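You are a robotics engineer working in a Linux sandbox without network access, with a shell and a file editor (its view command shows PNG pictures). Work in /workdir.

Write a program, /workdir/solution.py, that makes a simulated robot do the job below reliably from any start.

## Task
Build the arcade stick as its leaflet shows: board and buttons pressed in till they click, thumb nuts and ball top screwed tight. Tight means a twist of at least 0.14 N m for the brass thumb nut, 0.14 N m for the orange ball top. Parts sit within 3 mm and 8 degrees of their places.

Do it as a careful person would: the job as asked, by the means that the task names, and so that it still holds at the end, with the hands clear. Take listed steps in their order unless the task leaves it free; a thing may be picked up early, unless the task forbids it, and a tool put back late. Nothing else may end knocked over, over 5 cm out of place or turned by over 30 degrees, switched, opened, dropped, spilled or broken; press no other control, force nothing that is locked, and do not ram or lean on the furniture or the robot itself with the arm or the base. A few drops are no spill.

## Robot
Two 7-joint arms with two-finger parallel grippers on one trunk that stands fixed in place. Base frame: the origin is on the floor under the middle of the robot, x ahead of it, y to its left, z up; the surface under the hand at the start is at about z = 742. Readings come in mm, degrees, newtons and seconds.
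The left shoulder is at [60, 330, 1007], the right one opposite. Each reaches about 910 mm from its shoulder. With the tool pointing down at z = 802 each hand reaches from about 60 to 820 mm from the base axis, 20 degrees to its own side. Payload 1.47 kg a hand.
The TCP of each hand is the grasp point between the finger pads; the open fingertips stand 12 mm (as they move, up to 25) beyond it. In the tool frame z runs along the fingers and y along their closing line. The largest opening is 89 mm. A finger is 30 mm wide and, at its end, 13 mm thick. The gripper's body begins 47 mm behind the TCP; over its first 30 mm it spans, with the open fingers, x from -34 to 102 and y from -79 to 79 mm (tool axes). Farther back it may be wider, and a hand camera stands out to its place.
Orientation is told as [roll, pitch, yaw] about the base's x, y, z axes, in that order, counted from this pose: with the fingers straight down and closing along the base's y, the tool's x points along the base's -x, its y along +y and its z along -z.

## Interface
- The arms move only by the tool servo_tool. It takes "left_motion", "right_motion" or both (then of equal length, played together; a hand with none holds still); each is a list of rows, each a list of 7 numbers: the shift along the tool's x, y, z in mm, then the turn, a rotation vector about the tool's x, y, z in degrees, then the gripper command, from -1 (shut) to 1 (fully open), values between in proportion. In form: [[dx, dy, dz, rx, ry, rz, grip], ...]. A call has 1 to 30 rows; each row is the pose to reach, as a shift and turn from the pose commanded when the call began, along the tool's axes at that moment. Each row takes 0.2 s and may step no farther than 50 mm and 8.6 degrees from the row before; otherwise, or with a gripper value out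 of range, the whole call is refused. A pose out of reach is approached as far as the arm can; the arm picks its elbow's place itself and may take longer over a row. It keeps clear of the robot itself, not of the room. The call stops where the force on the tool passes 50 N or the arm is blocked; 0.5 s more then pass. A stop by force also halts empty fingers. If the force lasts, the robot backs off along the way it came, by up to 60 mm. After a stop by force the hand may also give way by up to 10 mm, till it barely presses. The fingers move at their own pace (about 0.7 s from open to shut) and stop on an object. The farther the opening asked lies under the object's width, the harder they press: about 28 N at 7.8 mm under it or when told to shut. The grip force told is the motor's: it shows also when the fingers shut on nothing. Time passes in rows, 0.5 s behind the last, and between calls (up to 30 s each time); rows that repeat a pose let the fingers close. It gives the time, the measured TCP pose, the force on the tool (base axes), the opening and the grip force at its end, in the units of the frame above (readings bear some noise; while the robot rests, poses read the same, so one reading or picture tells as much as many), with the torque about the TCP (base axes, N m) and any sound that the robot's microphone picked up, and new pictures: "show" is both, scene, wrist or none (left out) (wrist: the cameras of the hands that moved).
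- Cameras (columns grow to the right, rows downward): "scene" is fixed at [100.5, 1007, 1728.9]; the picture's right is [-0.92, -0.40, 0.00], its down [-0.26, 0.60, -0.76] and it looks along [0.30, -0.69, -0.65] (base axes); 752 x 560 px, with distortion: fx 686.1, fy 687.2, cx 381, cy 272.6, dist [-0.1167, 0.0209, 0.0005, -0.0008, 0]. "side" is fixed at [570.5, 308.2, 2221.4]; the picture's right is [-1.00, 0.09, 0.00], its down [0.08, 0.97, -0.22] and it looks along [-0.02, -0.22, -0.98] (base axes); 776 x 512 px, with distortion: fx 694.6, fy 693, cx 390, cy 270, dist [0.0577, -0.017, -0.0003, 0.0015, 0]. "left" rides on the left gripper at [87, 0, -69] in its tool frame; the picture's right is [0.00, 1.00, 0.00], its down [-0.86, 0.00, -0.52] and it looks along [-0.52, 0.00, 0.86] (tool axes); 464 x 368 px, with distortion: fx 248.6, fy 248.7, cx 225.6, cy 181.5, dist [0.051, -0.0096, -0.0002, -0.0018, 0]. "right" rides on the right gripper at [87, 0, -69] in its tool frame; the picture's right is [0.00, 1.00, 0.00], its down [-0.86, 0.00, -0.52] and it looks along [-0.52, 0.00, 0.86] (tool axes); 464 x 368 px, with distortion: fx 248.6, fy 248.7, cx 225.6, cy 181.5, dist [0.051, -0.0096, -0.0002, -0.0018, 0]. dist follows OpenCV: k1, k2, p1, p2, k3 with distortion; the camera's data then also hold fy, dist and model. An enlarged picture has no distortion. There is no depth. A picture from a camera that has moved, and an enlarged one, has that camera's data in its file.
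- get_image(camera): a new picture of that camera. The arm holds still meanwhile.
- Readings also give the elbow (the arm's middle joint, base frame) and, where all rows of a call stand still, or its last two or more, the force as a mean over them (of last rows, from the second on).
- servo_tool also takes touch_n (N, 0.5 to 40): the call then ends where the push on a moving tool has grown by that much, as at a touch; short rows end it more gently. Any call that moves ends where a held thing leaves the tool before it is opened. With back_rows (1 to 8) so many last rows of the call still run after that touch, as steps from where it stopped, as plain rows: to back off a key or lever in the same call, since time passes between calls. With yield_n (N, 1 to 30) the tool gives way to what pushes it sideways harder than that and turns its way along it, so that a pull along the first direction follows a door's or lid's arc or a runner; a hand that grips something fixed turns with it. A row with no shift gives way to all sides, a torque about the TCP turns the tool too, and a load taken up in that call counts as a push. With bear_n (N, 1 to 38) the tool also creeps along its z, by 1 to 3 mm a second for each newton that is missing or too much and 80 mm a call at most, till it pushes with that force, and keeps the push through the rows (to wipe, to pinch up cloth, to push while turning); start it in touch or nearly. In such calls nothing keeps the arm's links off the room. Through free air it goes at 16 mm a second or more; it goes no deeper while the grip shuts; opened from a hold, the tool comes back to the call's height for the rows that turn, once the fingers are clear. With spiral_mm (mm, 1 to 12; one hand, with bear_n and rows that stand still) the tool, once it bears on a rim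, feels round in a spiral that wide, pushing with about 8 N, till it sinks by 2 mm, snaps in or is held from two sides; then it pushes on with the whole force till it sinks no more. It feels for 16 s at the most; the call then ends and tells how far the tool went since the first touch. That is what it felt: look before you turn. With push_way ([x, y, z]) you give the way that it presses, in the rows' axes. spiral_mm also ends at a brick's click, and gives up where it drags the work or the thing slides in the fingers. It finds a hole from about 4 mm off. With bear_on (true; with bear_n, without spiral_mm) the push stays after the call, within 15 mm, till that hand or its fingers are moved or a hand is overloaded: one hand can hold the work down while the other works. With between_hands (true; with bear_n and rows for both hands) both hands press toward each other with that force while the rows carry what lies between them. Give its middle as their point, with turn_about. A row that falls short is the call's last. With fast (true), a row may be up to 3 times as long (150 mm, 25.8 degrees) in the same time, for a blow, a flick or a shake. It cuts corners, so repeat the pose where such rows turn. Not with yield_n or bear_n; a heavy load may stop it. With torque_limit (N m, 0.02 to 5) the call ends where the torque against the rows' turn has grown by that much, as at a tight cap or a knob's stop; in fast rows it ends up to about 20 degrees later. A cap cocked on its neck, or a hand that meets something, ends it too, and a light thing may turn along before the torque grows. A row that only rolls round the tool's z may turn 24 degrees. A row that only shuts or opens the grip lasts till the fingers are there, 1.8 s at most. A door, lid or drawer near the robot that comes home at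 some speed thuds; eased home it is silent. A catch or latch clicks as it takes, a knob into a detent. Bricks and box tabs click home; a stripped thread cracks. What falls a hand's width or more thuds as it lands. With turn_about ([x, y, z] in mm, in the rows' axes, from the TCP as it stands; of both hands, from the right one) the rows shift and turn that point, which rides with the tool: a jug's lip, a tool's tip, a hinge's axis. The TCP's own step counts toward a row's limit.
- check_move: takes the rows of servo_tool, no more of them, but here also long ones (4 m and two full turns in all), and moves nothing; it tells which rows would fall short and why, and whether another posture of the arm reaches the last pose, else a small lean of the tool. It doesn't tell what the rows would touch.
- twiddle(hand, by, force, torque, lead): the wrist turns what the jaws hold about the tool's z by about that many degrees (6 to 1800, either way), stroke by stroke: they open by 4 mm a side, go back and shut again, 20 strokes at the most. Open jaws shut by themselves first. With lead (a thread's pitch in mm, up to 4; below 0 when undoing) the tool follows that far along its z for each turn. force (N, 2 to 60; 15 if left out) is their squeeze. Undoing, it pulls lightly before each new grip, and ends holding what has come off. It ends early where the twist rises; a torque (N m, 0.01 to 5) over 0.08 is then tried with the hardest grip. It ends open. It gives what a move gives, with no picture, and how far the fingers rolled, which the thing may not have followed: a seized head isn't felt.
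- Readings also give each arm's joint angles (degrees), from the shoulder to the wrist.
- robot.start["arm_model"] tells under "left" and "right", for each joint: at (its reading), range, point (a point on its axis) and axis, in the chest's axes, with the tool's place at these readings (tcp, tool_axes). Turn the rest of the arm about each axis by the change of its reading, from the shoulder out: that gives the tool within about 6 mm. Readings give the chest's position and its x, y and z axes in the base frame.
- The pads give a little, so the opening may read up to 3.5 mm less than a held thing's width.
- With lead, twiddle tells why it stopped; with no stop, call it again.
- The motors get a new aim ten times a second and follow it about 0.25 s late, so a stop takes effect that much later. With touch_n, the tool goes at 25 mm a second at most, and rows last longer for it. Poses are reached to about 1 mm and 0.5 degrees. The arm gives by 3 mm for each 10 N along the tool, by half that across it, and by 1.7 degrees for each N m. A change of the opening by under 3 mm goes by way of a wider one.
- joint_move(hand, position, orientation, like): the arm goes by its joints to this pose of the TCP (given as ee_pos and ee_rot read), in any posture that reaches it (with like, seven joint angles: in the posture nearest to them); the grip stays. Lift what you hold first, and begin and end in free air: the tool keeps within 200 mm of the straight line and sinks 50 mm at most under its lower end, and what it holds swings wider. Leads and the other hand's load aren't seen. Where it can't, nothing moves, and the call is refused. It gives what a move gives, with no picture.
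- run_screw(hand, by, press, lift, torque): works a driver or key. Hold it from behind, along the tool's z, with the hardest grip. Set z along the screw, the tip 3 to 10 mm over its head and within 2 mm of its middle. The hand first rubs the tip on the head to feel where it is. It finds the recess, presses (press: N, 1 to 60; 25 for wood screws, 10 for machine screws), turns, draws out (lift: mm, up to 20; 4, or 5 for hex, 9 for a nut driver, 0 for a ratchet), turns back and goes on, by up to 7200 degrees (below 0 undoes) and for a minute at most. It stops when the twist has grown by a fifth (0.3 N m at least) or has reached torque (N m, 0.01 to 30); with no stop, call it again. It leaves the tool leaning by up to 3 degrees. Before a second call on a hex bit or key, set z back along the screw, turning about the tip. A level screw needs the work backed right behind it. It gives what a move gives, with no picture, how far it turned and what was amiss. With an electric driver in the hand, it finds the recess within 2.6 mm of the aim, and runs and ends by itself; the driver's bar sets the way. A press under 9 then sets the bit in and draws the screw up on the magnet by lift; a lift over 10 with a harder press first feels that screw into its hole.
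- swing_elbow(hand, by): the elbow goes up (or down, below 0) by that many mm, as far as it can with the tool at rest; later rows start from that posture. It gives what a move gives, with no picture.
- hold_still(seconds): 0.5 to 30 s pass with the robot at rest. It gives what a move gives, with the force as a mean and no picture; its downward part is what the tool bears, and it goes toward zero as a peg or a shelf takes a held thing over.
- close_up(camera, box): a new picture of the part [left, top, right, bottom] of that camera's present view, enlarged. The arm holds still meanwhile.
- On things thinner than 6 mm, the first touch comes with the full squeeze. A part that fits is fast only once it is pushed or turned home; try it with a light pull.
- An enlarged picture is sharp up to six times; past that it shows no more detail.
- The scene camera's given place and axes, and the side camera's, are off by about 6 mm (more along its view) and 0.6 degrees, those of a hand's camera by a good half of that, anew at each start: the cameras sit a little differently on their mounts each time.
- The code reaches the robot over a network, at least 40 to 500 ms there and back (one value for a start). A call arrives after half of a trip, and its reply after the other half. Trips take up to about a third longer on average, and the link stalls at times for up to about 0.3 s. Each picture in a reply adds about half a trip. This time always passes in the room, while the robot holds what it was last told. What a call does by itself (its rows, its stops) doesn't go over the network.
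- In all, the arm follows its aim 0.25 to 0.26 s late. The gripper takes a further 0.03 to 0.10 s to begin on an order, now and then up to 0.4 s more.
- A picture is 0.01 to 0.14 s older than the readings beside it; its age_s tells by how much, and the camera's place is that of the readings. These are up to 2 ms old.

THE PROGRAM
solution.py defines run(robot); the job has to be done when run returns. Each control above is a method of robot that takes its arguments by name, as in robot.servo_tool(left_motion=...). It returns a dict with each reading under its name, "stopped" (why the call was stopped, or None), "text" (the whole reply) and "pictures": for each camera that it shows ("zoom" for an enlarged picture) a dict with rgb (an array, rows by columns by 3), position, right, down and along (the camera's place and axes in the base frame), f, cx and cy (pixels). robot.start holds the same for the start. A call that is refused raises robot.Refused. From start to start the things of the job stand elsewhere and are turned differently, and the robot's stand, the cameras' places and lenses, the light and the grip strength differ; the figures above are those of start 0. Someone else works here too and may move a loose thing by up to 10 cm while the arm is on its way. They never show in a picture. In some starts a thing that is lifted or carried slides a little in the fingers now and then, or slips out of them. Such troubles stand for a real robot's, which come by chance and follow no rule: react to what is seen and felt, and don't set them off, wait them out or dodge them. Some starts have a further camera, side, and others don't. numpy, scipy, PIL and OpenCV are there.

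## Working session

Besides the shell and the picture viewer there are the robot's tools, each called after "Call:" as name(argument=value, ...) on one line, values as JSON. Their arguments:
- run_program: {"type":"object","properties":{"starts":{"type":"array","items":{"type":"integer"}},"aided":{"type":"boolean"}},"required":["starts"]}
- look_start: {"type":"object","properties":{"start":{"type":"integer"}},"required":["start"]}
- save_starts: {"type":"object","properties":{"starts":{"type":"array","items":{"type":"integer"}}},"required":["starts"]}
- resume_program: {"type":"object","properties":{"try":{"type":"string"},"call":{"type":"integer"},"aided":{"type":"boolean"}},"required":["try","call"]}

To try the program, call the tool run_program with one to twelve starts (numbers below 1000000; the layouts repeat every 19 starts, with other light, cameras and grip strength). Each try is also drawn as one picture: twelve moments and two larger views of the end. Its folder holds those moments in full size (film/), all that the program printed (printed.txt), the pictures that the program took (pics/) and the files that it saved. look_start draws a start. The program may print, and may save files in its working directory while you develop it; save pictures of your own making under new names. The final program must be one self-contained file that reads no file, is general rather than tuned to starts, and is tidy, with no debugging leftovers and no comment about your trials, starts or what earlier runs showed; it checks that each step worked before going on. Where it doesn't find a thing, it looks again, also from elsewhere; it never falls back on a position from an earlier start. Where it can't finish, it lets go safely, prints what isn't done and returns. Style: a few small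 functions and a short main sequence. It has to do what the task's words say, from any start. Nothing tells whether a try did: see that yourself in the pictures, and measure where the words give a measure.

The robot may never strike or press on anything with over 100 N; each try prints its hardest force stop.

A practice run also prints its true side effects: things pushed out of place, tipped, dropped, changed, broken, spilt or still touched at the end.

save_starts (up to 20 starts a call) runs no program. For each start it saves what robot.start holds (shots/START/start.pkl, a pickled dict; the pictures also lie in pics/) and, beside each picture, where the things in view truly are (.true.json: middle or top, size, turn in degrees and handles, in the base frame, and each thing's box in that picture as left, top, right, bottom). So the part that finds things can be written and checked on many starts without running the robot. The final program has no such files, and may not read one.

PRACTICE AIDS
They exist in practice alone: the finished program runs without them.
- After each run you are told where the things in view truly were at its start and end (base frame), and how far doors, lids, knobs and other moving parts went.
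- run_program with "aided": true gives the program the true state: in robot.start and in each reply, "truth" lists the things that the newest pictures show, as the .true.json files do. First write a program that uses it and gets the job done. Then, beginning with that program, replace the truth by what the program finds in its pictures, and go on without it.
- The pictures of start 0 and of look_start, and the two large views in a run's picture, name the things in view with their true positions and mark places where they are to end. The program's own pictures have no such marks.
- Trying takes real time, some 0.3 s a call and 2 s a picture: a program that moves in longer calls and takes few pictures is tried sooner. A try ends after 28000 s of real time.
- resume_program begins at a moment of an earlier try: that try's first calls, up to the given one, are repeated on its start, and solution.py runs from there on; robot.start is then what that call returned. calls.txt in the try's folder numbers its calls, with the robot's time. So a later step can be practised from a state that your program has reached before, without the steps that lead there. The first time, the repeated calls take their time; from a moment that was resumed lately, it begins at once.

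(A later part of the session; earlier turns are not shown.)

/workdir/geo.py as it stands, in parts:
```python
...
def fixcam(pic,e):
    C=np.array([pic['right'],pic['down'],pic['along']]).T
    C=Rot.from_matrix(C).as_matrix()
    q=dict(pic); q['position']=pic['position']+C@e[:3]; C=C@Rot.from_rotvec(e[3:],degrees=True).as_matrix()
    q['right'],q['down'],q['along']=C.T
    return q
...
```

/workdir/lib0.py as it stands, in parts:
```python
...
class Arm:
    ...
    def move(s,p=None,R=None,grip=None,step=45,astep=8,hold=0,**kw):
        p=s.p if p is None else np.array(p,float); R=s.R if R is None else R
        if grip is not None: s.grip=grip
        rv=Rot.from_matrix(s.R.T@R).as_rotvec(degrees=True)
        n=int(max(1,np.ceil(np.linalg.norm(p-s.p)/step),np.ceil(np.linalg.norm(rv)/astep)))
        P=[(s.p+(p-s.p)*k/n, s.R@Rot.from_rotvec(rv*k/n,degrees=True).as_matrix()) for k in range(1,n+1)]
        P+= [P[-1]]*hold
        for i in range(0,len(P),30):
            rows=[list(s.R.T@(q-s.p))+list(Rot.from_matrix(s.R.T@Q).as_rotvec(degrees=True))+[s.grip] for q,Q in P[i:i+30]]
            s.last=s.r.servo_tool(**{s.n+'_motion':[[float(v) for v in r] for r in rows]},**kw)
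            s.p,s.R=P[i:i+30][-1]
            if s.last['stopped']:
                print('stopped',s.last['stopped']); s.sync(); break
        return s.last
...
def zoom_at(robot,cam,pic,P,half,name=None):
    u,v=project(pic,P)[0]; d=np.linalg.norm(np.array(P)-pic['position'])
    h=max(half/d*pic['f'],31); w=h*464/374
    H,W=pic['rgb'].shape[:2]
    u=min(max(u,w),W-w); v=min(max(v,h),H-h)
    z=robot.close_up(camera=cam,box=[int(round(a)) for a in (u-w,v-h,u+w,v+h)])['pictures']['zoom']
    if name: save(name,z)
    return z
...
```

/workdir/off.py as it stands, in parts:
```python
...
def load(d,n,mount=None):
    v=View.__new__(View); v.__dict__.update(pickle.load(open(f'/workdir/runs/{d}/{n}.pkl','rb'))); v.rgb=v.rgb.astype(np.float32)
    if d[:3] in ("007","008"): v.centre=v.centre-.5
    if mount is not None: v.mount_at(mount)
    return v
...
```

View /workdir/v/a.png

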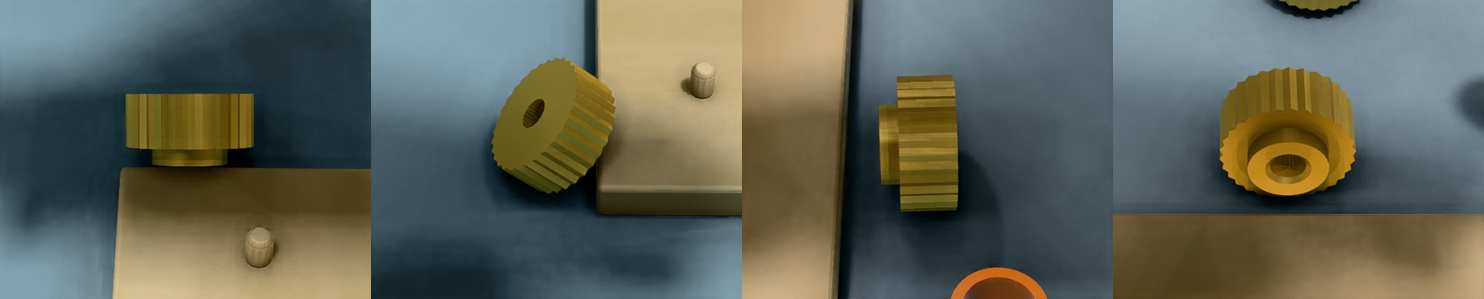

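```bash
cd /workdir
cat > core.py <<'E'
import cv2
import numpy as np
from scipy.spatial.transform import Rotation

UP = np.array([0.0, 0.0, 1.0])
inv = np.linalg.inv
norm = np.linalg.norm


# ---------------------------------------------------------------- geometry

def unit(v):
    return np.asarray(v, float) / norm(v)


def wrap(angle, period=360.0):
    return (angle + period / 2) % period - period / 2


def frame(origin=(0, 0, 0), turn=(0, 0, 0)):
    """A pose as a 4 x 4 matrix, from its origin and a rotation vector in degrees."""
    pose = np.eye(4)
    pose[:3, :3], pose[:3, 3] = Rotation.from_rotvec(np.array(turn, float), degrees=True).as_matrix(), origin
    return pose


def upright(origin, yaw=0.0):
    return frame(origin, yaw * UP)


def turn_of(pose):
    return Rotation.from_matrix(pose[:3, :3]).as_rotvec(degrees=True)


def yaw_of(pose):
    return np.degrees(np.arctan2(pose[1, 0], pose[0, 0]))


def tilt_of(pose):
    return np.degrees(np.arccos(np.clip(pose[2, 2], -1, 1)))


def carry(pose, points):
    return np.asarray(points, float) @ pose[:3, :3].T + pose[:3, 3]


def nudged(pose, shift=(0, 0, 0), turn=(0, 0, 0)):
    """The pose shifted and turned about its own origin, both along the base's axes."""
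    return frame(pose[:3, 3] + shift, turn) @ frame(turn=turn_of(pose))


def raised(pose, height):
    return nudged(pose, height * UP)


def tool_pose(tcp, yaw=0.0, pitch=0.0, roll=0.0):
    turn = Rotation.from_euler("xyz", [roll, pitch, yaw], degrees=True).as_rotvec(degrees=True)
    return frame(tcp, turn) @ frame(turn=(0, 180, 0))


def fingertip(opening):
    """How far the fingertips stand beyond the TCP."""
    return np.sqrt(55 ** 2 - (opening / 2 - 8.9) ** 2) - 30.0


# Edges are rows of a point and the edge's direction there.

def circle(centre, radius, count=24):
    a = (np.arange(count) + 0.5) * 2 * np.pi / count
    return np.c_[np.asarray(centre) + radius * np.c_[np.cos(a), np.sin(a), 0 * a], -np.sin(a), np.cos(a), 0 * a]


def line(start, end, step):
    way = np.subtract(end, start)
    count = max(1, int(norm(way) / step))
    return np.c_[start + np.outer((np.arange(count) + 0.5) / count, way), np.tile(unit(way), (count, 1))]


def polyline(corners, z, step):
    return np.vstack([line((*a, z), (*b, z), step) for a, b in zip(corners, corners[1:])])


def rectangle(x, y, width, depth, z, step):
    signs = [(-1, -1), (1, -1), (1, 1), (-1, 1), (-1, -1)]
    return polyline([(x + a * width / 2, y + b * depth / 2) for a, b in signs], z, step)


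def placed(pose, edges):
    return np.c_[carry(pose, edges[:, :3]), edges[:, 3:] @ pose[:3, :3].T]


class Shape:
    """Cylinders (x, y, radius, bottom, top), boxes (x, y, width, depth, bottom, top), spheres and drawn edges."""

    def __init__(self, cylinders=(), boxes=(), spheres=(), marks=(), step=2.0):
        self.cylinders, self.boxes, self.spheres, self.step = cylinders, boxes, spheres, step
        self.fixed = list(marks)
        for x, y, radius, *levels in cylinders:
            self.fixed += [circle((x, y, z), radius, max(10, int(6.3 * radius / step))) for z in levels]
        for *plan, bottom, top in boxes:
            self.fixed += [rectangle(*plan, z, step) for z in (bottom, top)]

    def contains(self, points, margin=0.0):
        x, y, z = np.moveaxis(points, -1, 0)
        inside = np.zeros(x.shape, bool)
        for cx, cy, radius, bottom, top in self.cylinders:
            inside |= (np.hypot(x - cx, y - cy) < radius + margin) & (z > bottom - margin) & (z < top + margin)
        for cx, cy, width, depth, bottom, top in self.boxes:
            inside |= ((abs(x - cx) < width / 2 + margin) & (abs(y - cy) < depth / 2 + margin)
                       & (z > bottom - margin) & (z < top + margin))
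        for height, radius in self.spheres:
            inside |= np.hypot(np.hypot(x, y), z - height) < radius + margin
        return inside

    def hides(self, points, eye, depths=np.geomspace(0.4, 90, 36)):
        way = (eye - points) / norm(eye - points, axis=1, keepdims=True)
        return self.contains(points[:, None] + way[:, None] * depths[:, None], -0.1).any(1)

    def outline(self, eye):
        """The edges that are seen from the eye."""
        edges = list(self.fixed)
        for x, y, radius, bottom, top in self.cylinders:
            bearing = np.arctan2(eye[1] - y, eye[0] - x)
            spread = np.arccos(radius / max(radius, np.hypot(eye[0] - x, eye[1] - y)))
            for a in (bearing - spread, bearing + spread):
                at = (x + radius * np.cos(a), y + radius * np.sin(a))
                edges.append(line((*at, bottom), (*at, top), self.step))
        for height, radius in self.spheres:
            way = eye - height * UP
            share = radius / norm(way)
            facing = frame(height * UP, Rotation.align_vectors([way], [UP])[0].as_rotvec(degrees=True))
            edges.append(placed(facing, circle((0, 0, radius * share), radius * np.sqrt(1 - share ** 2), 60)))
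        edges = np.vstack(edges)
        return edges[~self.hides(edges[:, :3], eye)]


def fingers(opening):
    tip = fingertip(opening)
    return Shape(boxes=[box for s in (-1, 1) for box in [(0, s * (opening / 2 + 3), 32, 8, tip - 40, tip + 1),
                                                         (0, s * (opening / 2 + 7), 28, 16, tip - 40, tip - 8),
                                                         (0, s * (opening / 2 + 12), 32, 36, -80, tip - 34)]], step=99)


# ---------------------------------------------------------------- the kit, in mm above each part's underside

HOLES = {"red": [(-10, 5), (-10, -33)], "yellow": [(26, 19), (26, -19)], "green": [(62, 19), (62, -19)],
         "blue": [(98, 13), (98, -25)], "white": [(-30, 58), (6, 58)]}
STUDS = [(-118, -68), (118, 68), (118, -68), (-118, 68)]
SHAFT = (-80, -4)
STRIPE = [[(-130, -44.6), (-41.5, -44.6), (-20.7, -60.6), (130, -60.6)],
          [(-130, -53.0), (-46.7, -53.0), (-25.9, -69.0), (130, -69.0)]]
SIGNS = [(a, b) for a in (-1, 1) for b in (-1, 1)]

PANEL = Shape(marks=[circle((*p, 3), 12 if colour == "white" else 15) for colour in HOLES for p in HOLES[colour]]
              + [circle((*p, 3), 3, 8) for p in STUDS] + [circle((*SHAFT, 3), 12), circle((*SHAFT, 3), 29, 60)]
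              + [polyline(side, 3, 3) for side in STRIPE] + [rectangle(0, 0, 260, 160, 3, 8)])
CASE = Shape(cylinders=[(40 + 26 * a, 8 + 14 * b, 3.9, 8, 14) for a, b in SIGNS],
             boxes=[(128.5 * s, 0, 3, 160, 0, 50) for s in (-1, 1)] + [(0, 78.5 * s, 260, 3, 0, 50) for s in (-1, 1)]
             + [(*p, 18, 18, 8, 50) for p in STUDS] + [(-80 + 30 * s, -4, 3.2, 63, 8, 18) for s in (-1, 1)]
             + [(-80, -4 + 30 * s, 63, 3.2, 8, 18) for s in (-1, 1)], step=4)
LEVER = Shape(cylinders=[(0, 0, 4.4, 42, 72), (0, 0, 3, 72, 81)], boxes=[(0, 0, 55.2, 55.2, 0, 21), (0, 0, 55.8, 55.8, 41, 42)],
              marks=[circle((21 * a, 21 * b, 42), 2.5, 12) for a, b in SIGNS], step=3)
BOARD = Shape(boxes=[(0, 0, 62, 37.6, 0, 1.6), (0, -15.2, 52, 6, 1.6, 8.6), (0, 14, 12.5, 9.4, 1.6, 9.1)],
              marks=[circle((26 * s, 14, 1.6), 2, 12) for s in (-1, 1)])
NUT = Shape(cylinders=[(0, 0, 6.5, 0, 3), (0, 0, 10.75, 3, 12)], marks=[circle((0, 0, 12), 2.8, 16), circle((0, 0, 0), 3.6, 16)], step=1.2)
BUTTON = Shape(cylinders=[(0, 0, 14.65, 0.3, 25), (0, 0, 16.6, 25, 27.5), (0, 0, 12.4, 27.5, 31.7)])
SLEEVE = Shape(cylinders=[(0, 0, 6.25, 0, 29.4)], marks=[circle((0, 0, z), 4.75) for z in (0, 29.4)], step=1.5)
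WASHER = Shape(cylinders=[(0, 0, 18.9, 0, 2)], marks=[circle((0, 0, z), 7) for z in (0, 2)])
BALL = Shape(spheres=[(16.0, 17.4)])


# ---------------------------------------------------------------- pictures

class View:
    """An undistorted picture, with the poses of the tool and the camera."""

    def __init__(self, picture, tool, mount, opening):
        self.rgb = picture["rgb"].astype(np.float32)
        self.f, self.centre = picture["f"], np.array([picture["cx"], picture["cy"]]) - 0.5
        self.tool, self.camera, self.opening = tool, tool @ mount, opening

    @property
    def eye(self):
        return self.camera[:3, 3]

    def project(self, points):
        local = (np.asarray(points) - self.eye) @ self.camera[:3, :3]
        return self.centre + self.f * local[..., :2] / local[..., 2:]

    def point_at(self, pixel, z):
        flat = (np.asarray(pixel) - self.centre) / self.f
        ray = np.concatenate([flat, np.ones_like(flat[..., :1])], -1) @ self.camera[:3, :3].T
        return self.eye + ray * (z - self.eye[2]) / ray[..., 2:]

    def shows(self, points, border=4):
        pixels, to_tool = self.project(points), inv(self.tool)
        inside = np.all((pixels > border) & (pixels < np.array(self.rgb.shape[1::-1]) - border - 1), axis=1)
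        local, eye = carry(to_tool, points), carry(to_tool, self.eye)
        start = eye + (local - eye) * np.minimum(1, 150 / norm(local - eye, axis=1, keepdims=True))
        return inside & ~fingers(self.opening).hides(start, eye, np.arange(1.0, 90, 3))

    def outline(self, shape, pose):
        """The shape's edges that this picture shows, in the shape's own frame."""
        edges = shape.outline(carry(inv(pose), self.eye))
        return edges[self.shows(carry(pose, edges[:, :3]))]

    def find_edges(self, edges, reach):
        """For each edge point: the nearest sharp change of colour across it, the normal, and whether there is one."""
        at = self.project(edges[:, :3])
        along = self.project(edges[:, :3] + 0.1 * edges[:, 3:]) - at
        along /= norm(along, axis=1, keepdims=True) + 1e-9
        normal, steps = along[:, ::-1] * [1, -1], np.arange(-reach - 1, reach + 1.01, 0.5)
        grid = at[:, None] + steps[:, None] * normal[:, None]
        profile = sum(cv2.remap(self.rgb, np.float32(grid + side * along[:, None]), None, cv2.INTER_LINEAR,
                                borderMode=cv2.BORDER_REPLICATE) for side in (-1, 0, 1)) / 3
        slope, steps = norm(profile[:, 2:] - profile[:, :-2], axis=2), steps[1:-1]
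        best = (np.sqrt(slope) * np.exp(-0.4 * (steps / reach) ** 2))[:, 1:-1].argmax(1) + 1
        before, peak, after = (slope[np.arange(len(best)), best + k] for k in (-1, 0, 1))
        offset = steps[best] + 0.25 * np.clip((before - after) / np.minimum(before - 2 * peak + after, -1e-6), -2, 2)
        return at + offset[:, None] * normal, normal, (peak > 6) & (peak >= before) & (peak >= after)


def fit_step(model, x, reach, stiffness):
    """Moves x so that the edges of model(x), a list of (view, edges), come onto the pictures' edges."""
    found = [view.find_edges(edges, reach) for view, edges in model(x)]
    good = np.concatenate([f[2] for f in found])

    def misses(x):
        return np.concatenate([((view.project(edges[:, :3]) - pixels) * normal).sum(1)
                               for (view, edges), (pixels, normal, _) in zip(model(x), found)])

    miss = misses(x)
    slope = np.array([misses(x + 0.01 * e) - miss for e in np.eye(len(x))]).T / 0.01
    step, spring = 0 * x, np.diag(stiffness + 0 * x)
    for width in np.geomspace(reach, max(0.5, reach / 5), 6):
        weighted = slope.T * good / (1 + ((miss + slope @ step) / width) ** 2)
        step = -np.linalg.solve(weighted @ slope + spring, weighted @ miss + spring @ x)
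    return x + step, np.mean(good & (abs(miss + slope @ step) < 1.5))


FLAT = np.array([0.01, 0.01, 1e5, 1e5, 1e5, 0.01])
FREE = np.full(6, 0.01)


def fit_pose(views, shape, guess, stiffness=FLAT, reaches=(12, 8, 5, 3, 2)):
    """The pose near the guess at which the shape matches the views, and the share of its edges that match."""
    x, quality = np.zeros(6), 0.0
    for reach in reaches:
        seen = [(view, view.outline(shape, nudged(guess, x[:3], x[3:]))) for view in views]
        seen = [(view, edges) for view, edges in seen if len(edges) > 10]
        if not seen:
            return guess, 0.0
        x, quality = fit_step(lambda x: [(view, placed(nudged(guess, x[:3], x[3:]), edges)) for view, edges in seen],
                              x, reach, stiffness)
    return nudged(guess, x[:3], x[3:]), quality


# ---------------------------------------------------------------- the arms

class Arm:
    def __init__(self, rig, name):
        self.rig, self.name, self.grip = rig, name, 1.0
        self.side = 1 if name == "left" else -1
        self.lens = lens = rig.reply["pictures"][name]
        camera = frame(lens["position"])
        camera[:3, :3] = np.array([lens["right"], lens["down"], lens["along"]]).T
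        self.mount = inv(self.pose) @ nudged(camera)

    def read(self, key):
        return np.array(self.rig.reply[f"{self.name}_{key}"], float)

    @property
    def pose(self):
        return tool_pose(self.read("ee_pos"), *self.read("ee_rot")[::-1])

    @property
    def tcp(self):
        return self.read("ee_pos")

    @property
    def opening(self):
        return float(self.read("opening"))

    def rows(self, poses, step=45.0):
        """Rows of servo_tool that lead through the poses."""
        rows, last, back = [], self.pose, inv(self.pose)
        for pose in poses:
            shift, spin = pose[:3, 3] - last[:3, 3], turn_of(pose @ inv(last))
            count = int(max(norm(shift) / step, norm(spin) / 8.2)) + 1
            for k in np.arange(1, count + 1) / count:
                row = back @ nudged(last, k * shift, k * spin)
                rows.append([*row[:3, 3], *turn_of(row), self.grip])
            last = pose
        return rows

    def play(self, rows, **options):
        return self.rig.call("servo_tool", **{self.name + "_motion": np.array(rows).tolist()}, **options)

    def move(self, *poses, step=45.0, rest=0, **options):
        for pose in poses:
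            while True:
                rows = self.rows([pose], step)
                reply = self.play((rows + rows[-1:] * rest)[:30], **options)
                if reply["stopped"]:
                    return reply
                if len(rows) <= 30:
                    break
        return reply

    def settle(self, pose, tolerance=0.35, tries=5):
        """Comes down onto the pose in short steps, each of which takes out the sideways error of the last."""
        for k in range(tries, -1, -1):
            aim = raised(pose, 0.6 * k)
            if k < tries:
                aim[:2, 3] += 0.3 * (self.tcp - pose[:3, 3])[:2]
            self.move(aim, step=20)
            if norm((self.tcp - pose[:3, 3])[:2]) < tolerance:
                break

    def set_opening(self, width):
        self.grip = float(np.clip(2 * width / 88.8 - 1, -1, 1))

    def work_fingers(self, width):
        self.set_opening(width)
        return self.play([[0, 0, 0, 0, 0, 0, self.grip]])

    def facing(self, point, distance, yaw, pitch=0.0):
        """The tool's pose from which its camera has the point in the middle of the picture."""
        return tool_pose(point - carry(tool_pose((0, 0, 0), yaw, pitch) @ self.mount, (0, 0, distance)), yaw, pitch)

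    def look(self, point=None, radius=None):
        """A picture, enlarged to the given radius round the point."""
        lens, size = self.lens, np.array(self.lens["rgb"].shape[1::-1])
        box = np.r_[0, 0, size]
        if point is not None:
            local = carry(inv(self.pose @ self.mount), point)
            flat = local[:2] / local[2]
            pixel = lens["f"] * flat * (1 + lens["dist"][0] * flat @ flat) + [lens["cx"], lens["cy"]]
            half = size * np.clip(lens["f"] * radius / local[2] / size[1], 1 / 12, 1 / 2)
            pixel = np.clip(pixel, half, size - half)
            box = np.r_[pixel - half, pixel + half]
        reply = self.rig.robot.close_up(camera=self.name, box=[int(round(v)) for v in box])
        return View(reply["pictures"]["zoom"], self.pose, self.mount, self.opening)


class Rig:
    def __init__(self, robot):
        self.robot, self.reply = robot, robot.start
        self.left, self.right = Arm(self, "left"), Arm(self, "right")

    def call(self, control, **arguments):
        self.reply = getattr(self.robot, control)(**arguments)
        return self.reply


def calibrate(arm, panel):
    """Fits the camera's place on the hand, and the panel's pose, to views of the panel from many sides."""
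    views = []
    for distance, yaw, pitch, spot, radius, aside in [
            (330, 0, 20, (0, 0), 120, 90), (330, 0, 0, (0, 0), 120, -90), (160, 0, 0, (-60, -15), 50, 0),
            (250, 90, -20, (-60, -15), 80, 0), (160, 180, 0, (-60, -15), 50, 0), (160, 180, 0, (20, -20), 50, 0),
            (330, 180, 25, (0, 0), 120, -70)]:
        point = carry(panel, (*spot, 3))
        arm.move(arm.facing(point + (0, aside, 0), distance, arm.side * yaw, pitch), rest=2)
        views.append(arm.look(point, radius))
    mount, x = arm.mount, np.zeros(10)

    def model(x):
        for view in views:
            view.camera = view.tool @ mount @ frame(x[4:7], x[7:])
        return [(view, placed(nudged(panel, x[:3], x[3] * UP), edges)) for view, edges in zip(views, outlines)]

    outlines = [view.outline(PANEL, panel) for view in views]
    for reach, scale in [(10, 0), (6, 0), (4, 0), (12, 1), (8, 1), (5, 1), (3, 1), (2, 1)]:
        outlines = [view.outline(PANEL, nudged(panel, x[:3], x[3] * UP))[:None if scale or view.f < 550 else 1] for view in views]
        x, quality = fit_step(model, x, reach, np.r_[0.01, 0.01, 1e4, [0.01] * 7])
    arm.mount = mount @ frame(x[4:7], x[7:])
    return nudged(panel, x[:3], x[3] * UP), quality
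E
cat > dev.py <<'E'
import pickle,time,json,glob,os
np.set_printoptions(suppress=True,linewidth=160,precision=2)
LOG=open('log.txt','w')
def log(*a): print(*a,file=LOG,flush=True)
def draw(v,E=None,s=1.0,text=None):
    im=cv2.resize(np.clip(v.rgb,0,255).astype(np.uint8),None,fx=s,fy=s,interpolation=cv2.INTER_CUBIC)
    if E is not None:
      for u,w in v.project(E[:,:3]):
        if abs(u)<3000 and abs(w)<3000: cv2.circle(im,(int(((u+.5)*s-.5)*16),int(((w+.5)*s-.5)*16)),12,(255,0,255),-1,cv2.LINE_AA,4)
    return im[...,::-1]
NK=[0]
def keep(name,v,shape=None,pose=None):
    NK[0]+=1; name=f'{NK[0]:03d}_{name}'
    cv2.imwrite(name+'.jpg',draw(v,None if shape is None else placed(pose,v.outline(shape,pose))))
    d=dict(v.__dict__); d['rgb']=v.rgb.astype(np.uint8); d['pose']=pose; pickle.dump(d,open(name+'.pkl','wb'))
def truth(start):
    seen={}
    for f in glob.glob(f'/workdir/shots/{start%19}/pics/*.true.json'):
        for t in json.load(open(f))['things']: seen[(t['name'],tuple(t['centre']))]=t
    out={}
    for k,t in sorted(seen.items()): out.setdefault(t['name'],[]).append(upright([*t['centre'][:2],t['foot_top_z'][0]],t['yaw']))
    return out
def layout(robot):
    for s in range(19):
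        if np.allclose(pickle.load(open(f'/workdir/shots/{s}/start.pkl','rb'))['left_ee_pos'],robot.start['left_ee_pos'],atol=1.5): return s
def P(pose): return f'{pose[:3,3].round(2)} yaw {yaw_of(pose):.1f} tilt {tilt_of(pose):.1f}'
def extra(r):
    import re
    return ' | '.join(l for l in r['text'].split('\n') if not re.match(r'(left|right)_|chest|t:|(left|right) joints',l))
def state(arm,tag=''):
    log(tag,'t',arm.rig.reply['t'],arm.tcp,arm.read('ee_rot'),'F',arm.read('force'),'T',arm.read('ft_torque'),'open',arm.opening,arm.read('grip_force'),extra(arm.rig.reply))
def save_state(rig,**k):
    rig.robot,r=None,rig.robot
    pickle.dump(dict(arms={a.name:{x:y for x,y in a.__dict__.items() if x!='rig'} for a in (rig.left,rig.right)},**k),open('state.pkl','wb')); rig.robot=r
def load_state(robot,d):
    S=pickle.load(open(f'/workdir/runs/{d}/state.pkl','rb')); rig=Rig.__new__(Rig); rig.robot,rig.reply=robot,robot.start
    for n in ('left','right'):
        a=Arm.__new__(Arm); a.__dict__.update(S['arms'][n]); a.rig=rig; setattr(rig,n,a)
    if 'left_ee_pos' not in rig.reply: rig.call('hold_still',seconds=0.5)
    return rig,S
E
cat > mont.py <<'E'
import cv2,numpy as np,sys,os
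def mont(files,out,cols=4,scale=1.0):
    a=[]
    for f in files:
        x=cv2.imread(f)
        if f.endswith('jpg'): x=x[::-1,::-1]
        x=cv2.resize(x,(int(464*scale),int(374*scale)),interpolation=cv2.INTER_AREA)
        cv2.putText(x,os.path.basename(f)[:-4],(3,14),0,.45,(255,0,255),1); a.append(x)
    while len(a)%cols: a.append(np.zeros_like(a[0]))
    cv2.imwrite(out,np.vstack([np.hstack(a[i:i+cols]) for i in range(0,len(a),cols)]))
if __name__=='__main__': mont(sys.argv[3:],'/workdir/v/a.png',int(sys.argv[1]),float(sys.argv[2]))
E
cat > exp.py <<'E'
exec(open('/workdir/core.py').read()); exec(open('/workdir/dev.py').read())
def travel(arm,pose,z=930):
    a=arm.pose
    if a[2,3]<z-5: arm.move(raised(a,z-a[2,3]))
    if pose[2,3]<z-5: arm.move(raised(pose,z-pose[2,3]))
    arm.move(pose,rest=1)
def locate(arm,name,shape,guess,yaw,radius,height,dist=190,stiff=FLAT,pitch=0):
    c=carry(guess,(0,0,height)); travel(arm,arm.facing(c,dist,yaw,pitch)); v=arm.look(c,radius)
    pose,q=fit_pose([v],shape,guess,stiff,(20,12,8,5,3,2)); keep(name,v,shape,pose); log(name,P(pose),round(q,2)); return pose
def pick(arm,name,shape,pose,yaw,tipz,width,radius,height,squeeze=0):
    g=tool_pose(carry(pose,(0,0,tipz+fingertip(width))),yaw)
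    arm.set_opening(width+14); arm.move(raised(g,45)); arm.settle(raised(g,12)); arm.move(g,step=5,touch_n=5); state(arm,'at grasp')
    arm.work_fingers(squeeze); state(arm,'shut'); held=inv(arm.pose)@pose
    arm.move(raised(arm.pose,25),step=10); state(arm,'lifted')
    return check(arm,name,shape,held,radius,height)
def check(arm,name,shape,held,radius,height):
    guess=arm.pose@held; v=arm.look(carry(guess,(0,0,height)),radius); pose,q=fit_pose([v],shape,guess,FREE+.5); keep(name+'_held',v,shape,pose)
    new=inv(arm.pose)@pose; log(name,'held',held[:3,3],new[:3,3],turn_of(new@inv(held)),round(q,2)); return new
E
cat > solution.py <<'E'
exec(open('/workdir/exp.py').read())
def run(robot):
    rig=Rig(robot); L,R=rig.left,rig.right; T=truth(layout(robot))
    R.move(tool_pose([400,-450,1050]))
    panel,q=calibrate(L,T['top panel'][0]); log(P(panel),q)
    L.move(raised(L.pose,60),tool_pose([380,400,1050],90),tool_pose([380,420,1050],0))
    panel,q=calibrate(R,T['top panel'][0]); log(P(panel),q)
    case=locate(R,'case',CASE,T['arcade stick case'][0],0,120,20,330,pitch=15)
    cy=yaw_of(case)
    lv=T['lever unit'][0]; y=wrap(yaw_of(lv)+90,90)-90
    lv=locate(R,'lever',LEVER,lv,y,50,40,220); y=wrap(yaw_of(lv)+90,90)-90; lv=upright(lv[:3,3],y)
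    held=pick(R,'lever',LEVER,lv,y,25,56,45,40)
    goal=case@upright((*SHAFT,8))@inv(held)
    travel(R,raised(goal,60)); R.settle(raised(goal,13)); state(R,'above'); log('goal',P(goal))
    R.move(raised(goal,-2),step=3,touch_n=6); state(R,'in')
    R.work_fingers(68); R.move(raised(R.pose,80))
    b=locate(R,'board',BOARD,T['green encoder board'][0],0,38,3)
    held=pick(R,'board',BOARD,b,yaw_of(b)+90,-3.5,62,38,3)
    goal=case@upright((40,8,14))@inv(held)
    travel(R,raised(goal,60)); R.settle(raised(goal,7)); state(R,'above'); log('goal',P(goal))
    save_state(rig,case=case,panel=panel,goal=goal,held=held)
    R.move(raised(goal,-2),step=2,touch_n=4); state(R,'in')
    check(R,'board',BOARD,held,38,3)
    for f in (8,14,20,28):
        R.play([[0,0,0,0,0,0,-1]]*5,bear_n=f); state(R,f'bear {f}')
    R.work_fingers(74); R.move(raised(R.pose,80))
    b=locate(R,'board',BOARD,case@upright((40,8,14)),0,38,3,stiff=FREE); log(P(inv(case)@b))
    b=locate(R,'lever',LEVER,case@upright((*SHAFT,8)),0,50,40,230,stiff=FREE); log(P(inv(case)@b))
    locate(R,'case',CASE,case,0,120,20,330,pitch=15)
E
```

```text
(no output)
```

Call:
run_program(starts=[17])

```text
start 17: the program ran to its end; ended at 133 s after 95 calls; force stops 0; side effects: none; picture: runs/010_start17/film.png
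truly, at the start (base frame, mm): arcade stick case middle [364.0, -220.0, 775.0], turned -89.0 degrees; lever unit middle [514.0, -134.0, 783.0], turned 139.0 degrees; top panel middle [354.0, 68.0, 763.0], turned -97.0 degrees; orange shaft sleeve middle [671.0, 191.0, 757.0], turned -68.0 degrees; black dust washer middle [575.0, 98.0, 763.0], turned 90.0 degrees; green encoder board middle [567.0, 12.0, 766.0], turned -90.0 degrees; brass thumb nut middle [635.0, 260.0, 748.0], turned -143.0 degrees; brass thumb nut middle [497.0, -3.0, 756.0], turned -23.0 degrees; brass thumb nut middle [555.0, 271.0, 748.0], turned 135.0 degrees; brass thumb nut middle [406.0, 286.0, 748.0], turned 169.0 degrees; red arcade button middle [555.0, -301.0, 759.0], turned 75.0 degrees; red arcade button middle [527.0, -242.0, 759.0], turned -143.0 degrees; yellow arcade button middle [539.0, -61.0, 759.0], turned 93.0 degrees; yellow arcade button middle [435.0, -454.0, 759.0], turned -140.0 degrees; green arcade button middle [636.0, -384.0, 759.0], turned 115.0 degrees; green arcade button middle [530.0, -387.0, 759.0], turned -57.0 degrees
truly, at the end (base frame, mm): arcade stick case middle [364.0, -220.0, 775.0], turned -89.0 degrees; lever unit middle [358.0, -141.0, 790.0], turned -179.0 degrees; top panel middle [354.0, 68.0, 763.0], turned -97.0 degrees; orange shaft sleeve middle [671.0, 191.0, 757.0], turned -68.0 degrees; black dust washer middle [575.0, 98.0, 763.0], turned 90.0 degrees; green encoder board middle [372.0, -260.0, 760.0], turned -89.0 degrees; brass thumb nut middle [635.0, 260.0, 748.0], turned -143.0 degrees; brass thumb nut middle [497.0, -3.0, 756.0], turned -23.0 degrees; brass thumb nut middle [555.0, 271.0, 748.0], turned 135.0 degrees;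 brass thumb nut middle [406.0, 286.0, 748.0], turned 169.0 degrees; red arcade button middle [555.0, -301.0, 759.0], turned 75.0 degrees; red arcade button middle [527.0, -242.0, 759.0], turned -143.0 degrees; yellow arcade button middle [539.0, -61.0, 759.0], turned 93.0 degrees; yellow arcade button middle [435.0, -454.0, 759.0], turned -140.0 degrees; green arcade button middle [636.0, -384.0, 759.0], turned 115.0 degrees; green arcade button middle [530.0, -387.0, 759.0], turned -57.0 degrees
```

```bash
cd /workdir; d=$(ls -d runs/* | tail -1); cat $d/log.txt; python3 mont.py 5 0.8 $d/*.jpg
```

```text
[353.72  68.25 762.  ] yaw -97.1 tilt 0.0 0.8799313893653516
[353.76  68.36 762.  ] yaw -97.2 tilt 0.0 0.8761006289308176
case [ 363.5  -220.49  742.  ] yaw -88.9 tilt 0.0 0.78
lever [ 513.87 -134.12  742.  ] yaw 138.8 tilt 0.0 0.64
at grasp t 68.0 [ 513.8 -135.1  787.4] [   0.     0.2 -130.9] F [0.2 0.  0.2] T [0.   0.02 0.03] open 70.1 0.1 
shut t 69.6 [ 514.1 -135.   787.8] [  -0.1    0.2 -131. ] F [ 0.8 -0.2 -0.4] T [-0.02  0.08  0.01] open 56.0 20.8 
lifted t 70.9 [ 513.6 -134.8  813.3] [   0.     0.2 -130.9] F [ 0.  -0.6 -1.5] T [0.01 0.   0.02] open 56.0 20.8 
lever held [ 0.36 -0.67 45.8 ] [-0.53 -0.13 45.6 ] [-0.15  0.14 -0.26] 0.67
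above t 81.9 [ 358.  -140.   808.5] [ -0.6   0.  -88.8] F [ 0.5 -1.1 -0.9] T [0.   0.01 0.01] open 56.0 21.2 
goal [ 358.24 -140.1   795.6 ] yaw 91.1 tilt 179.7
in t 83.9 [ 358.2 -140.7  795. ] [ -0.1   0.2 -88.8] F [ 0.5  0.  -0.1] T [0.05 0.   0.01] open 56.0 20.2 stopped in row 5 (right hand): the force on the tool changed by as much as was asked; the commanded pose now lies on the row's line, as far along as the tool got
board [566.8   11.81 762.  ] yaw -89.9 tilt 0.0 0.71
at grasp t 98.8 [567.1  11.6 778. ] [-0.3  0.3  0.1] F [ 0.  -0.2  0.6] T [ 0.01 -0.05  0.01] open 76.4 0.1 
shut t 100.4 [567.   11.6 779.3] [-0.2  0.2  0.1] F [-0.1 -1.   0.9] T [-0.02  0.    0.  ] open 61.8 21.0 
lifted t 101.7 [567.   11.5 804. ] [-0.2  0.2  0. ] F [ 0.  -1.2 -0.1] T [ 0.    0.04 -0.02] open 61.8 21.3 
board held [ 0.14  0.27 17.3 ] [ 0.18 -0.31 16.73] [ 1.1  -0.29 -0.12] 0.78
above t 109.5 [ 372.9 -260.3  782.3] [1.  0.7 1.2] F [ 0.2 -0.7  0.1] T [-0.02 -0.01  0.03] open 61.8 20.8 
goal [ 372.61 -260.27  772.73] yaw -179.0 tilt 179.0
in t 111.7 [ 372.7 -260.2  772. ] [0.8 0.4 1.1] F [ 1.3  0.1 -2.7] T [ 0.06 -0.03 -0.01] open 61.8 21.0 heard: snap | stopped in row 6 (right hand): the force on the tool changed by as much as was asked; the commanded pose now lies on the row's line, as far along as the tool got
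board held [ 0.18 -0.31 16.73] [ 0.23 -0.36 16.66] [ 0.29 -0.27  0.37] 0.69
bear 8 t 113.8 [ 372.8 -260.1  771.5] [0.6 0.4 1. ] F [-1.8 -2.6  8.6] T [-0.07  0.    0.  ] open 61.8 20.9 
bear 14 t 115.5 [ 372.9 -260.2  770.7] [0.6 0.3 1. ] F [-4.4 -4.8 12.6] T [-0.12  0.08  0.04] open 61.8 20.6 
bear 20 t 117.2 [ 372.8 -260.   769.8] [0.1 0.1 1. ] F [-4.6 -3.6 20.4] T [-0.4   0.02 -0.1 ] open 61.8 21.1 
bear 28 t 118.9 [ 372.8 -259.9  769.7] [0.  0.1 1. ] F [-7.4 -6.7 27.5] T [-0.42  0.07 -0.09] open 61.8 20.9 
board [ 372.1  -260.2   755.01] yaw -88.8 tilt 0.9 0.74
[39.88  7.82 13.01] yaw 0.1 tilt 0.9
lever [ 359.04 -140.89  748.72] yaw -88.8 tilt 0.4 0.67
[-79.67  -2.88   6.72] yaw 0.0 tilt 0.4
case [ 363.49 -220.63  742.  ] yaw -89.0 tilt 0.0 0.65
```

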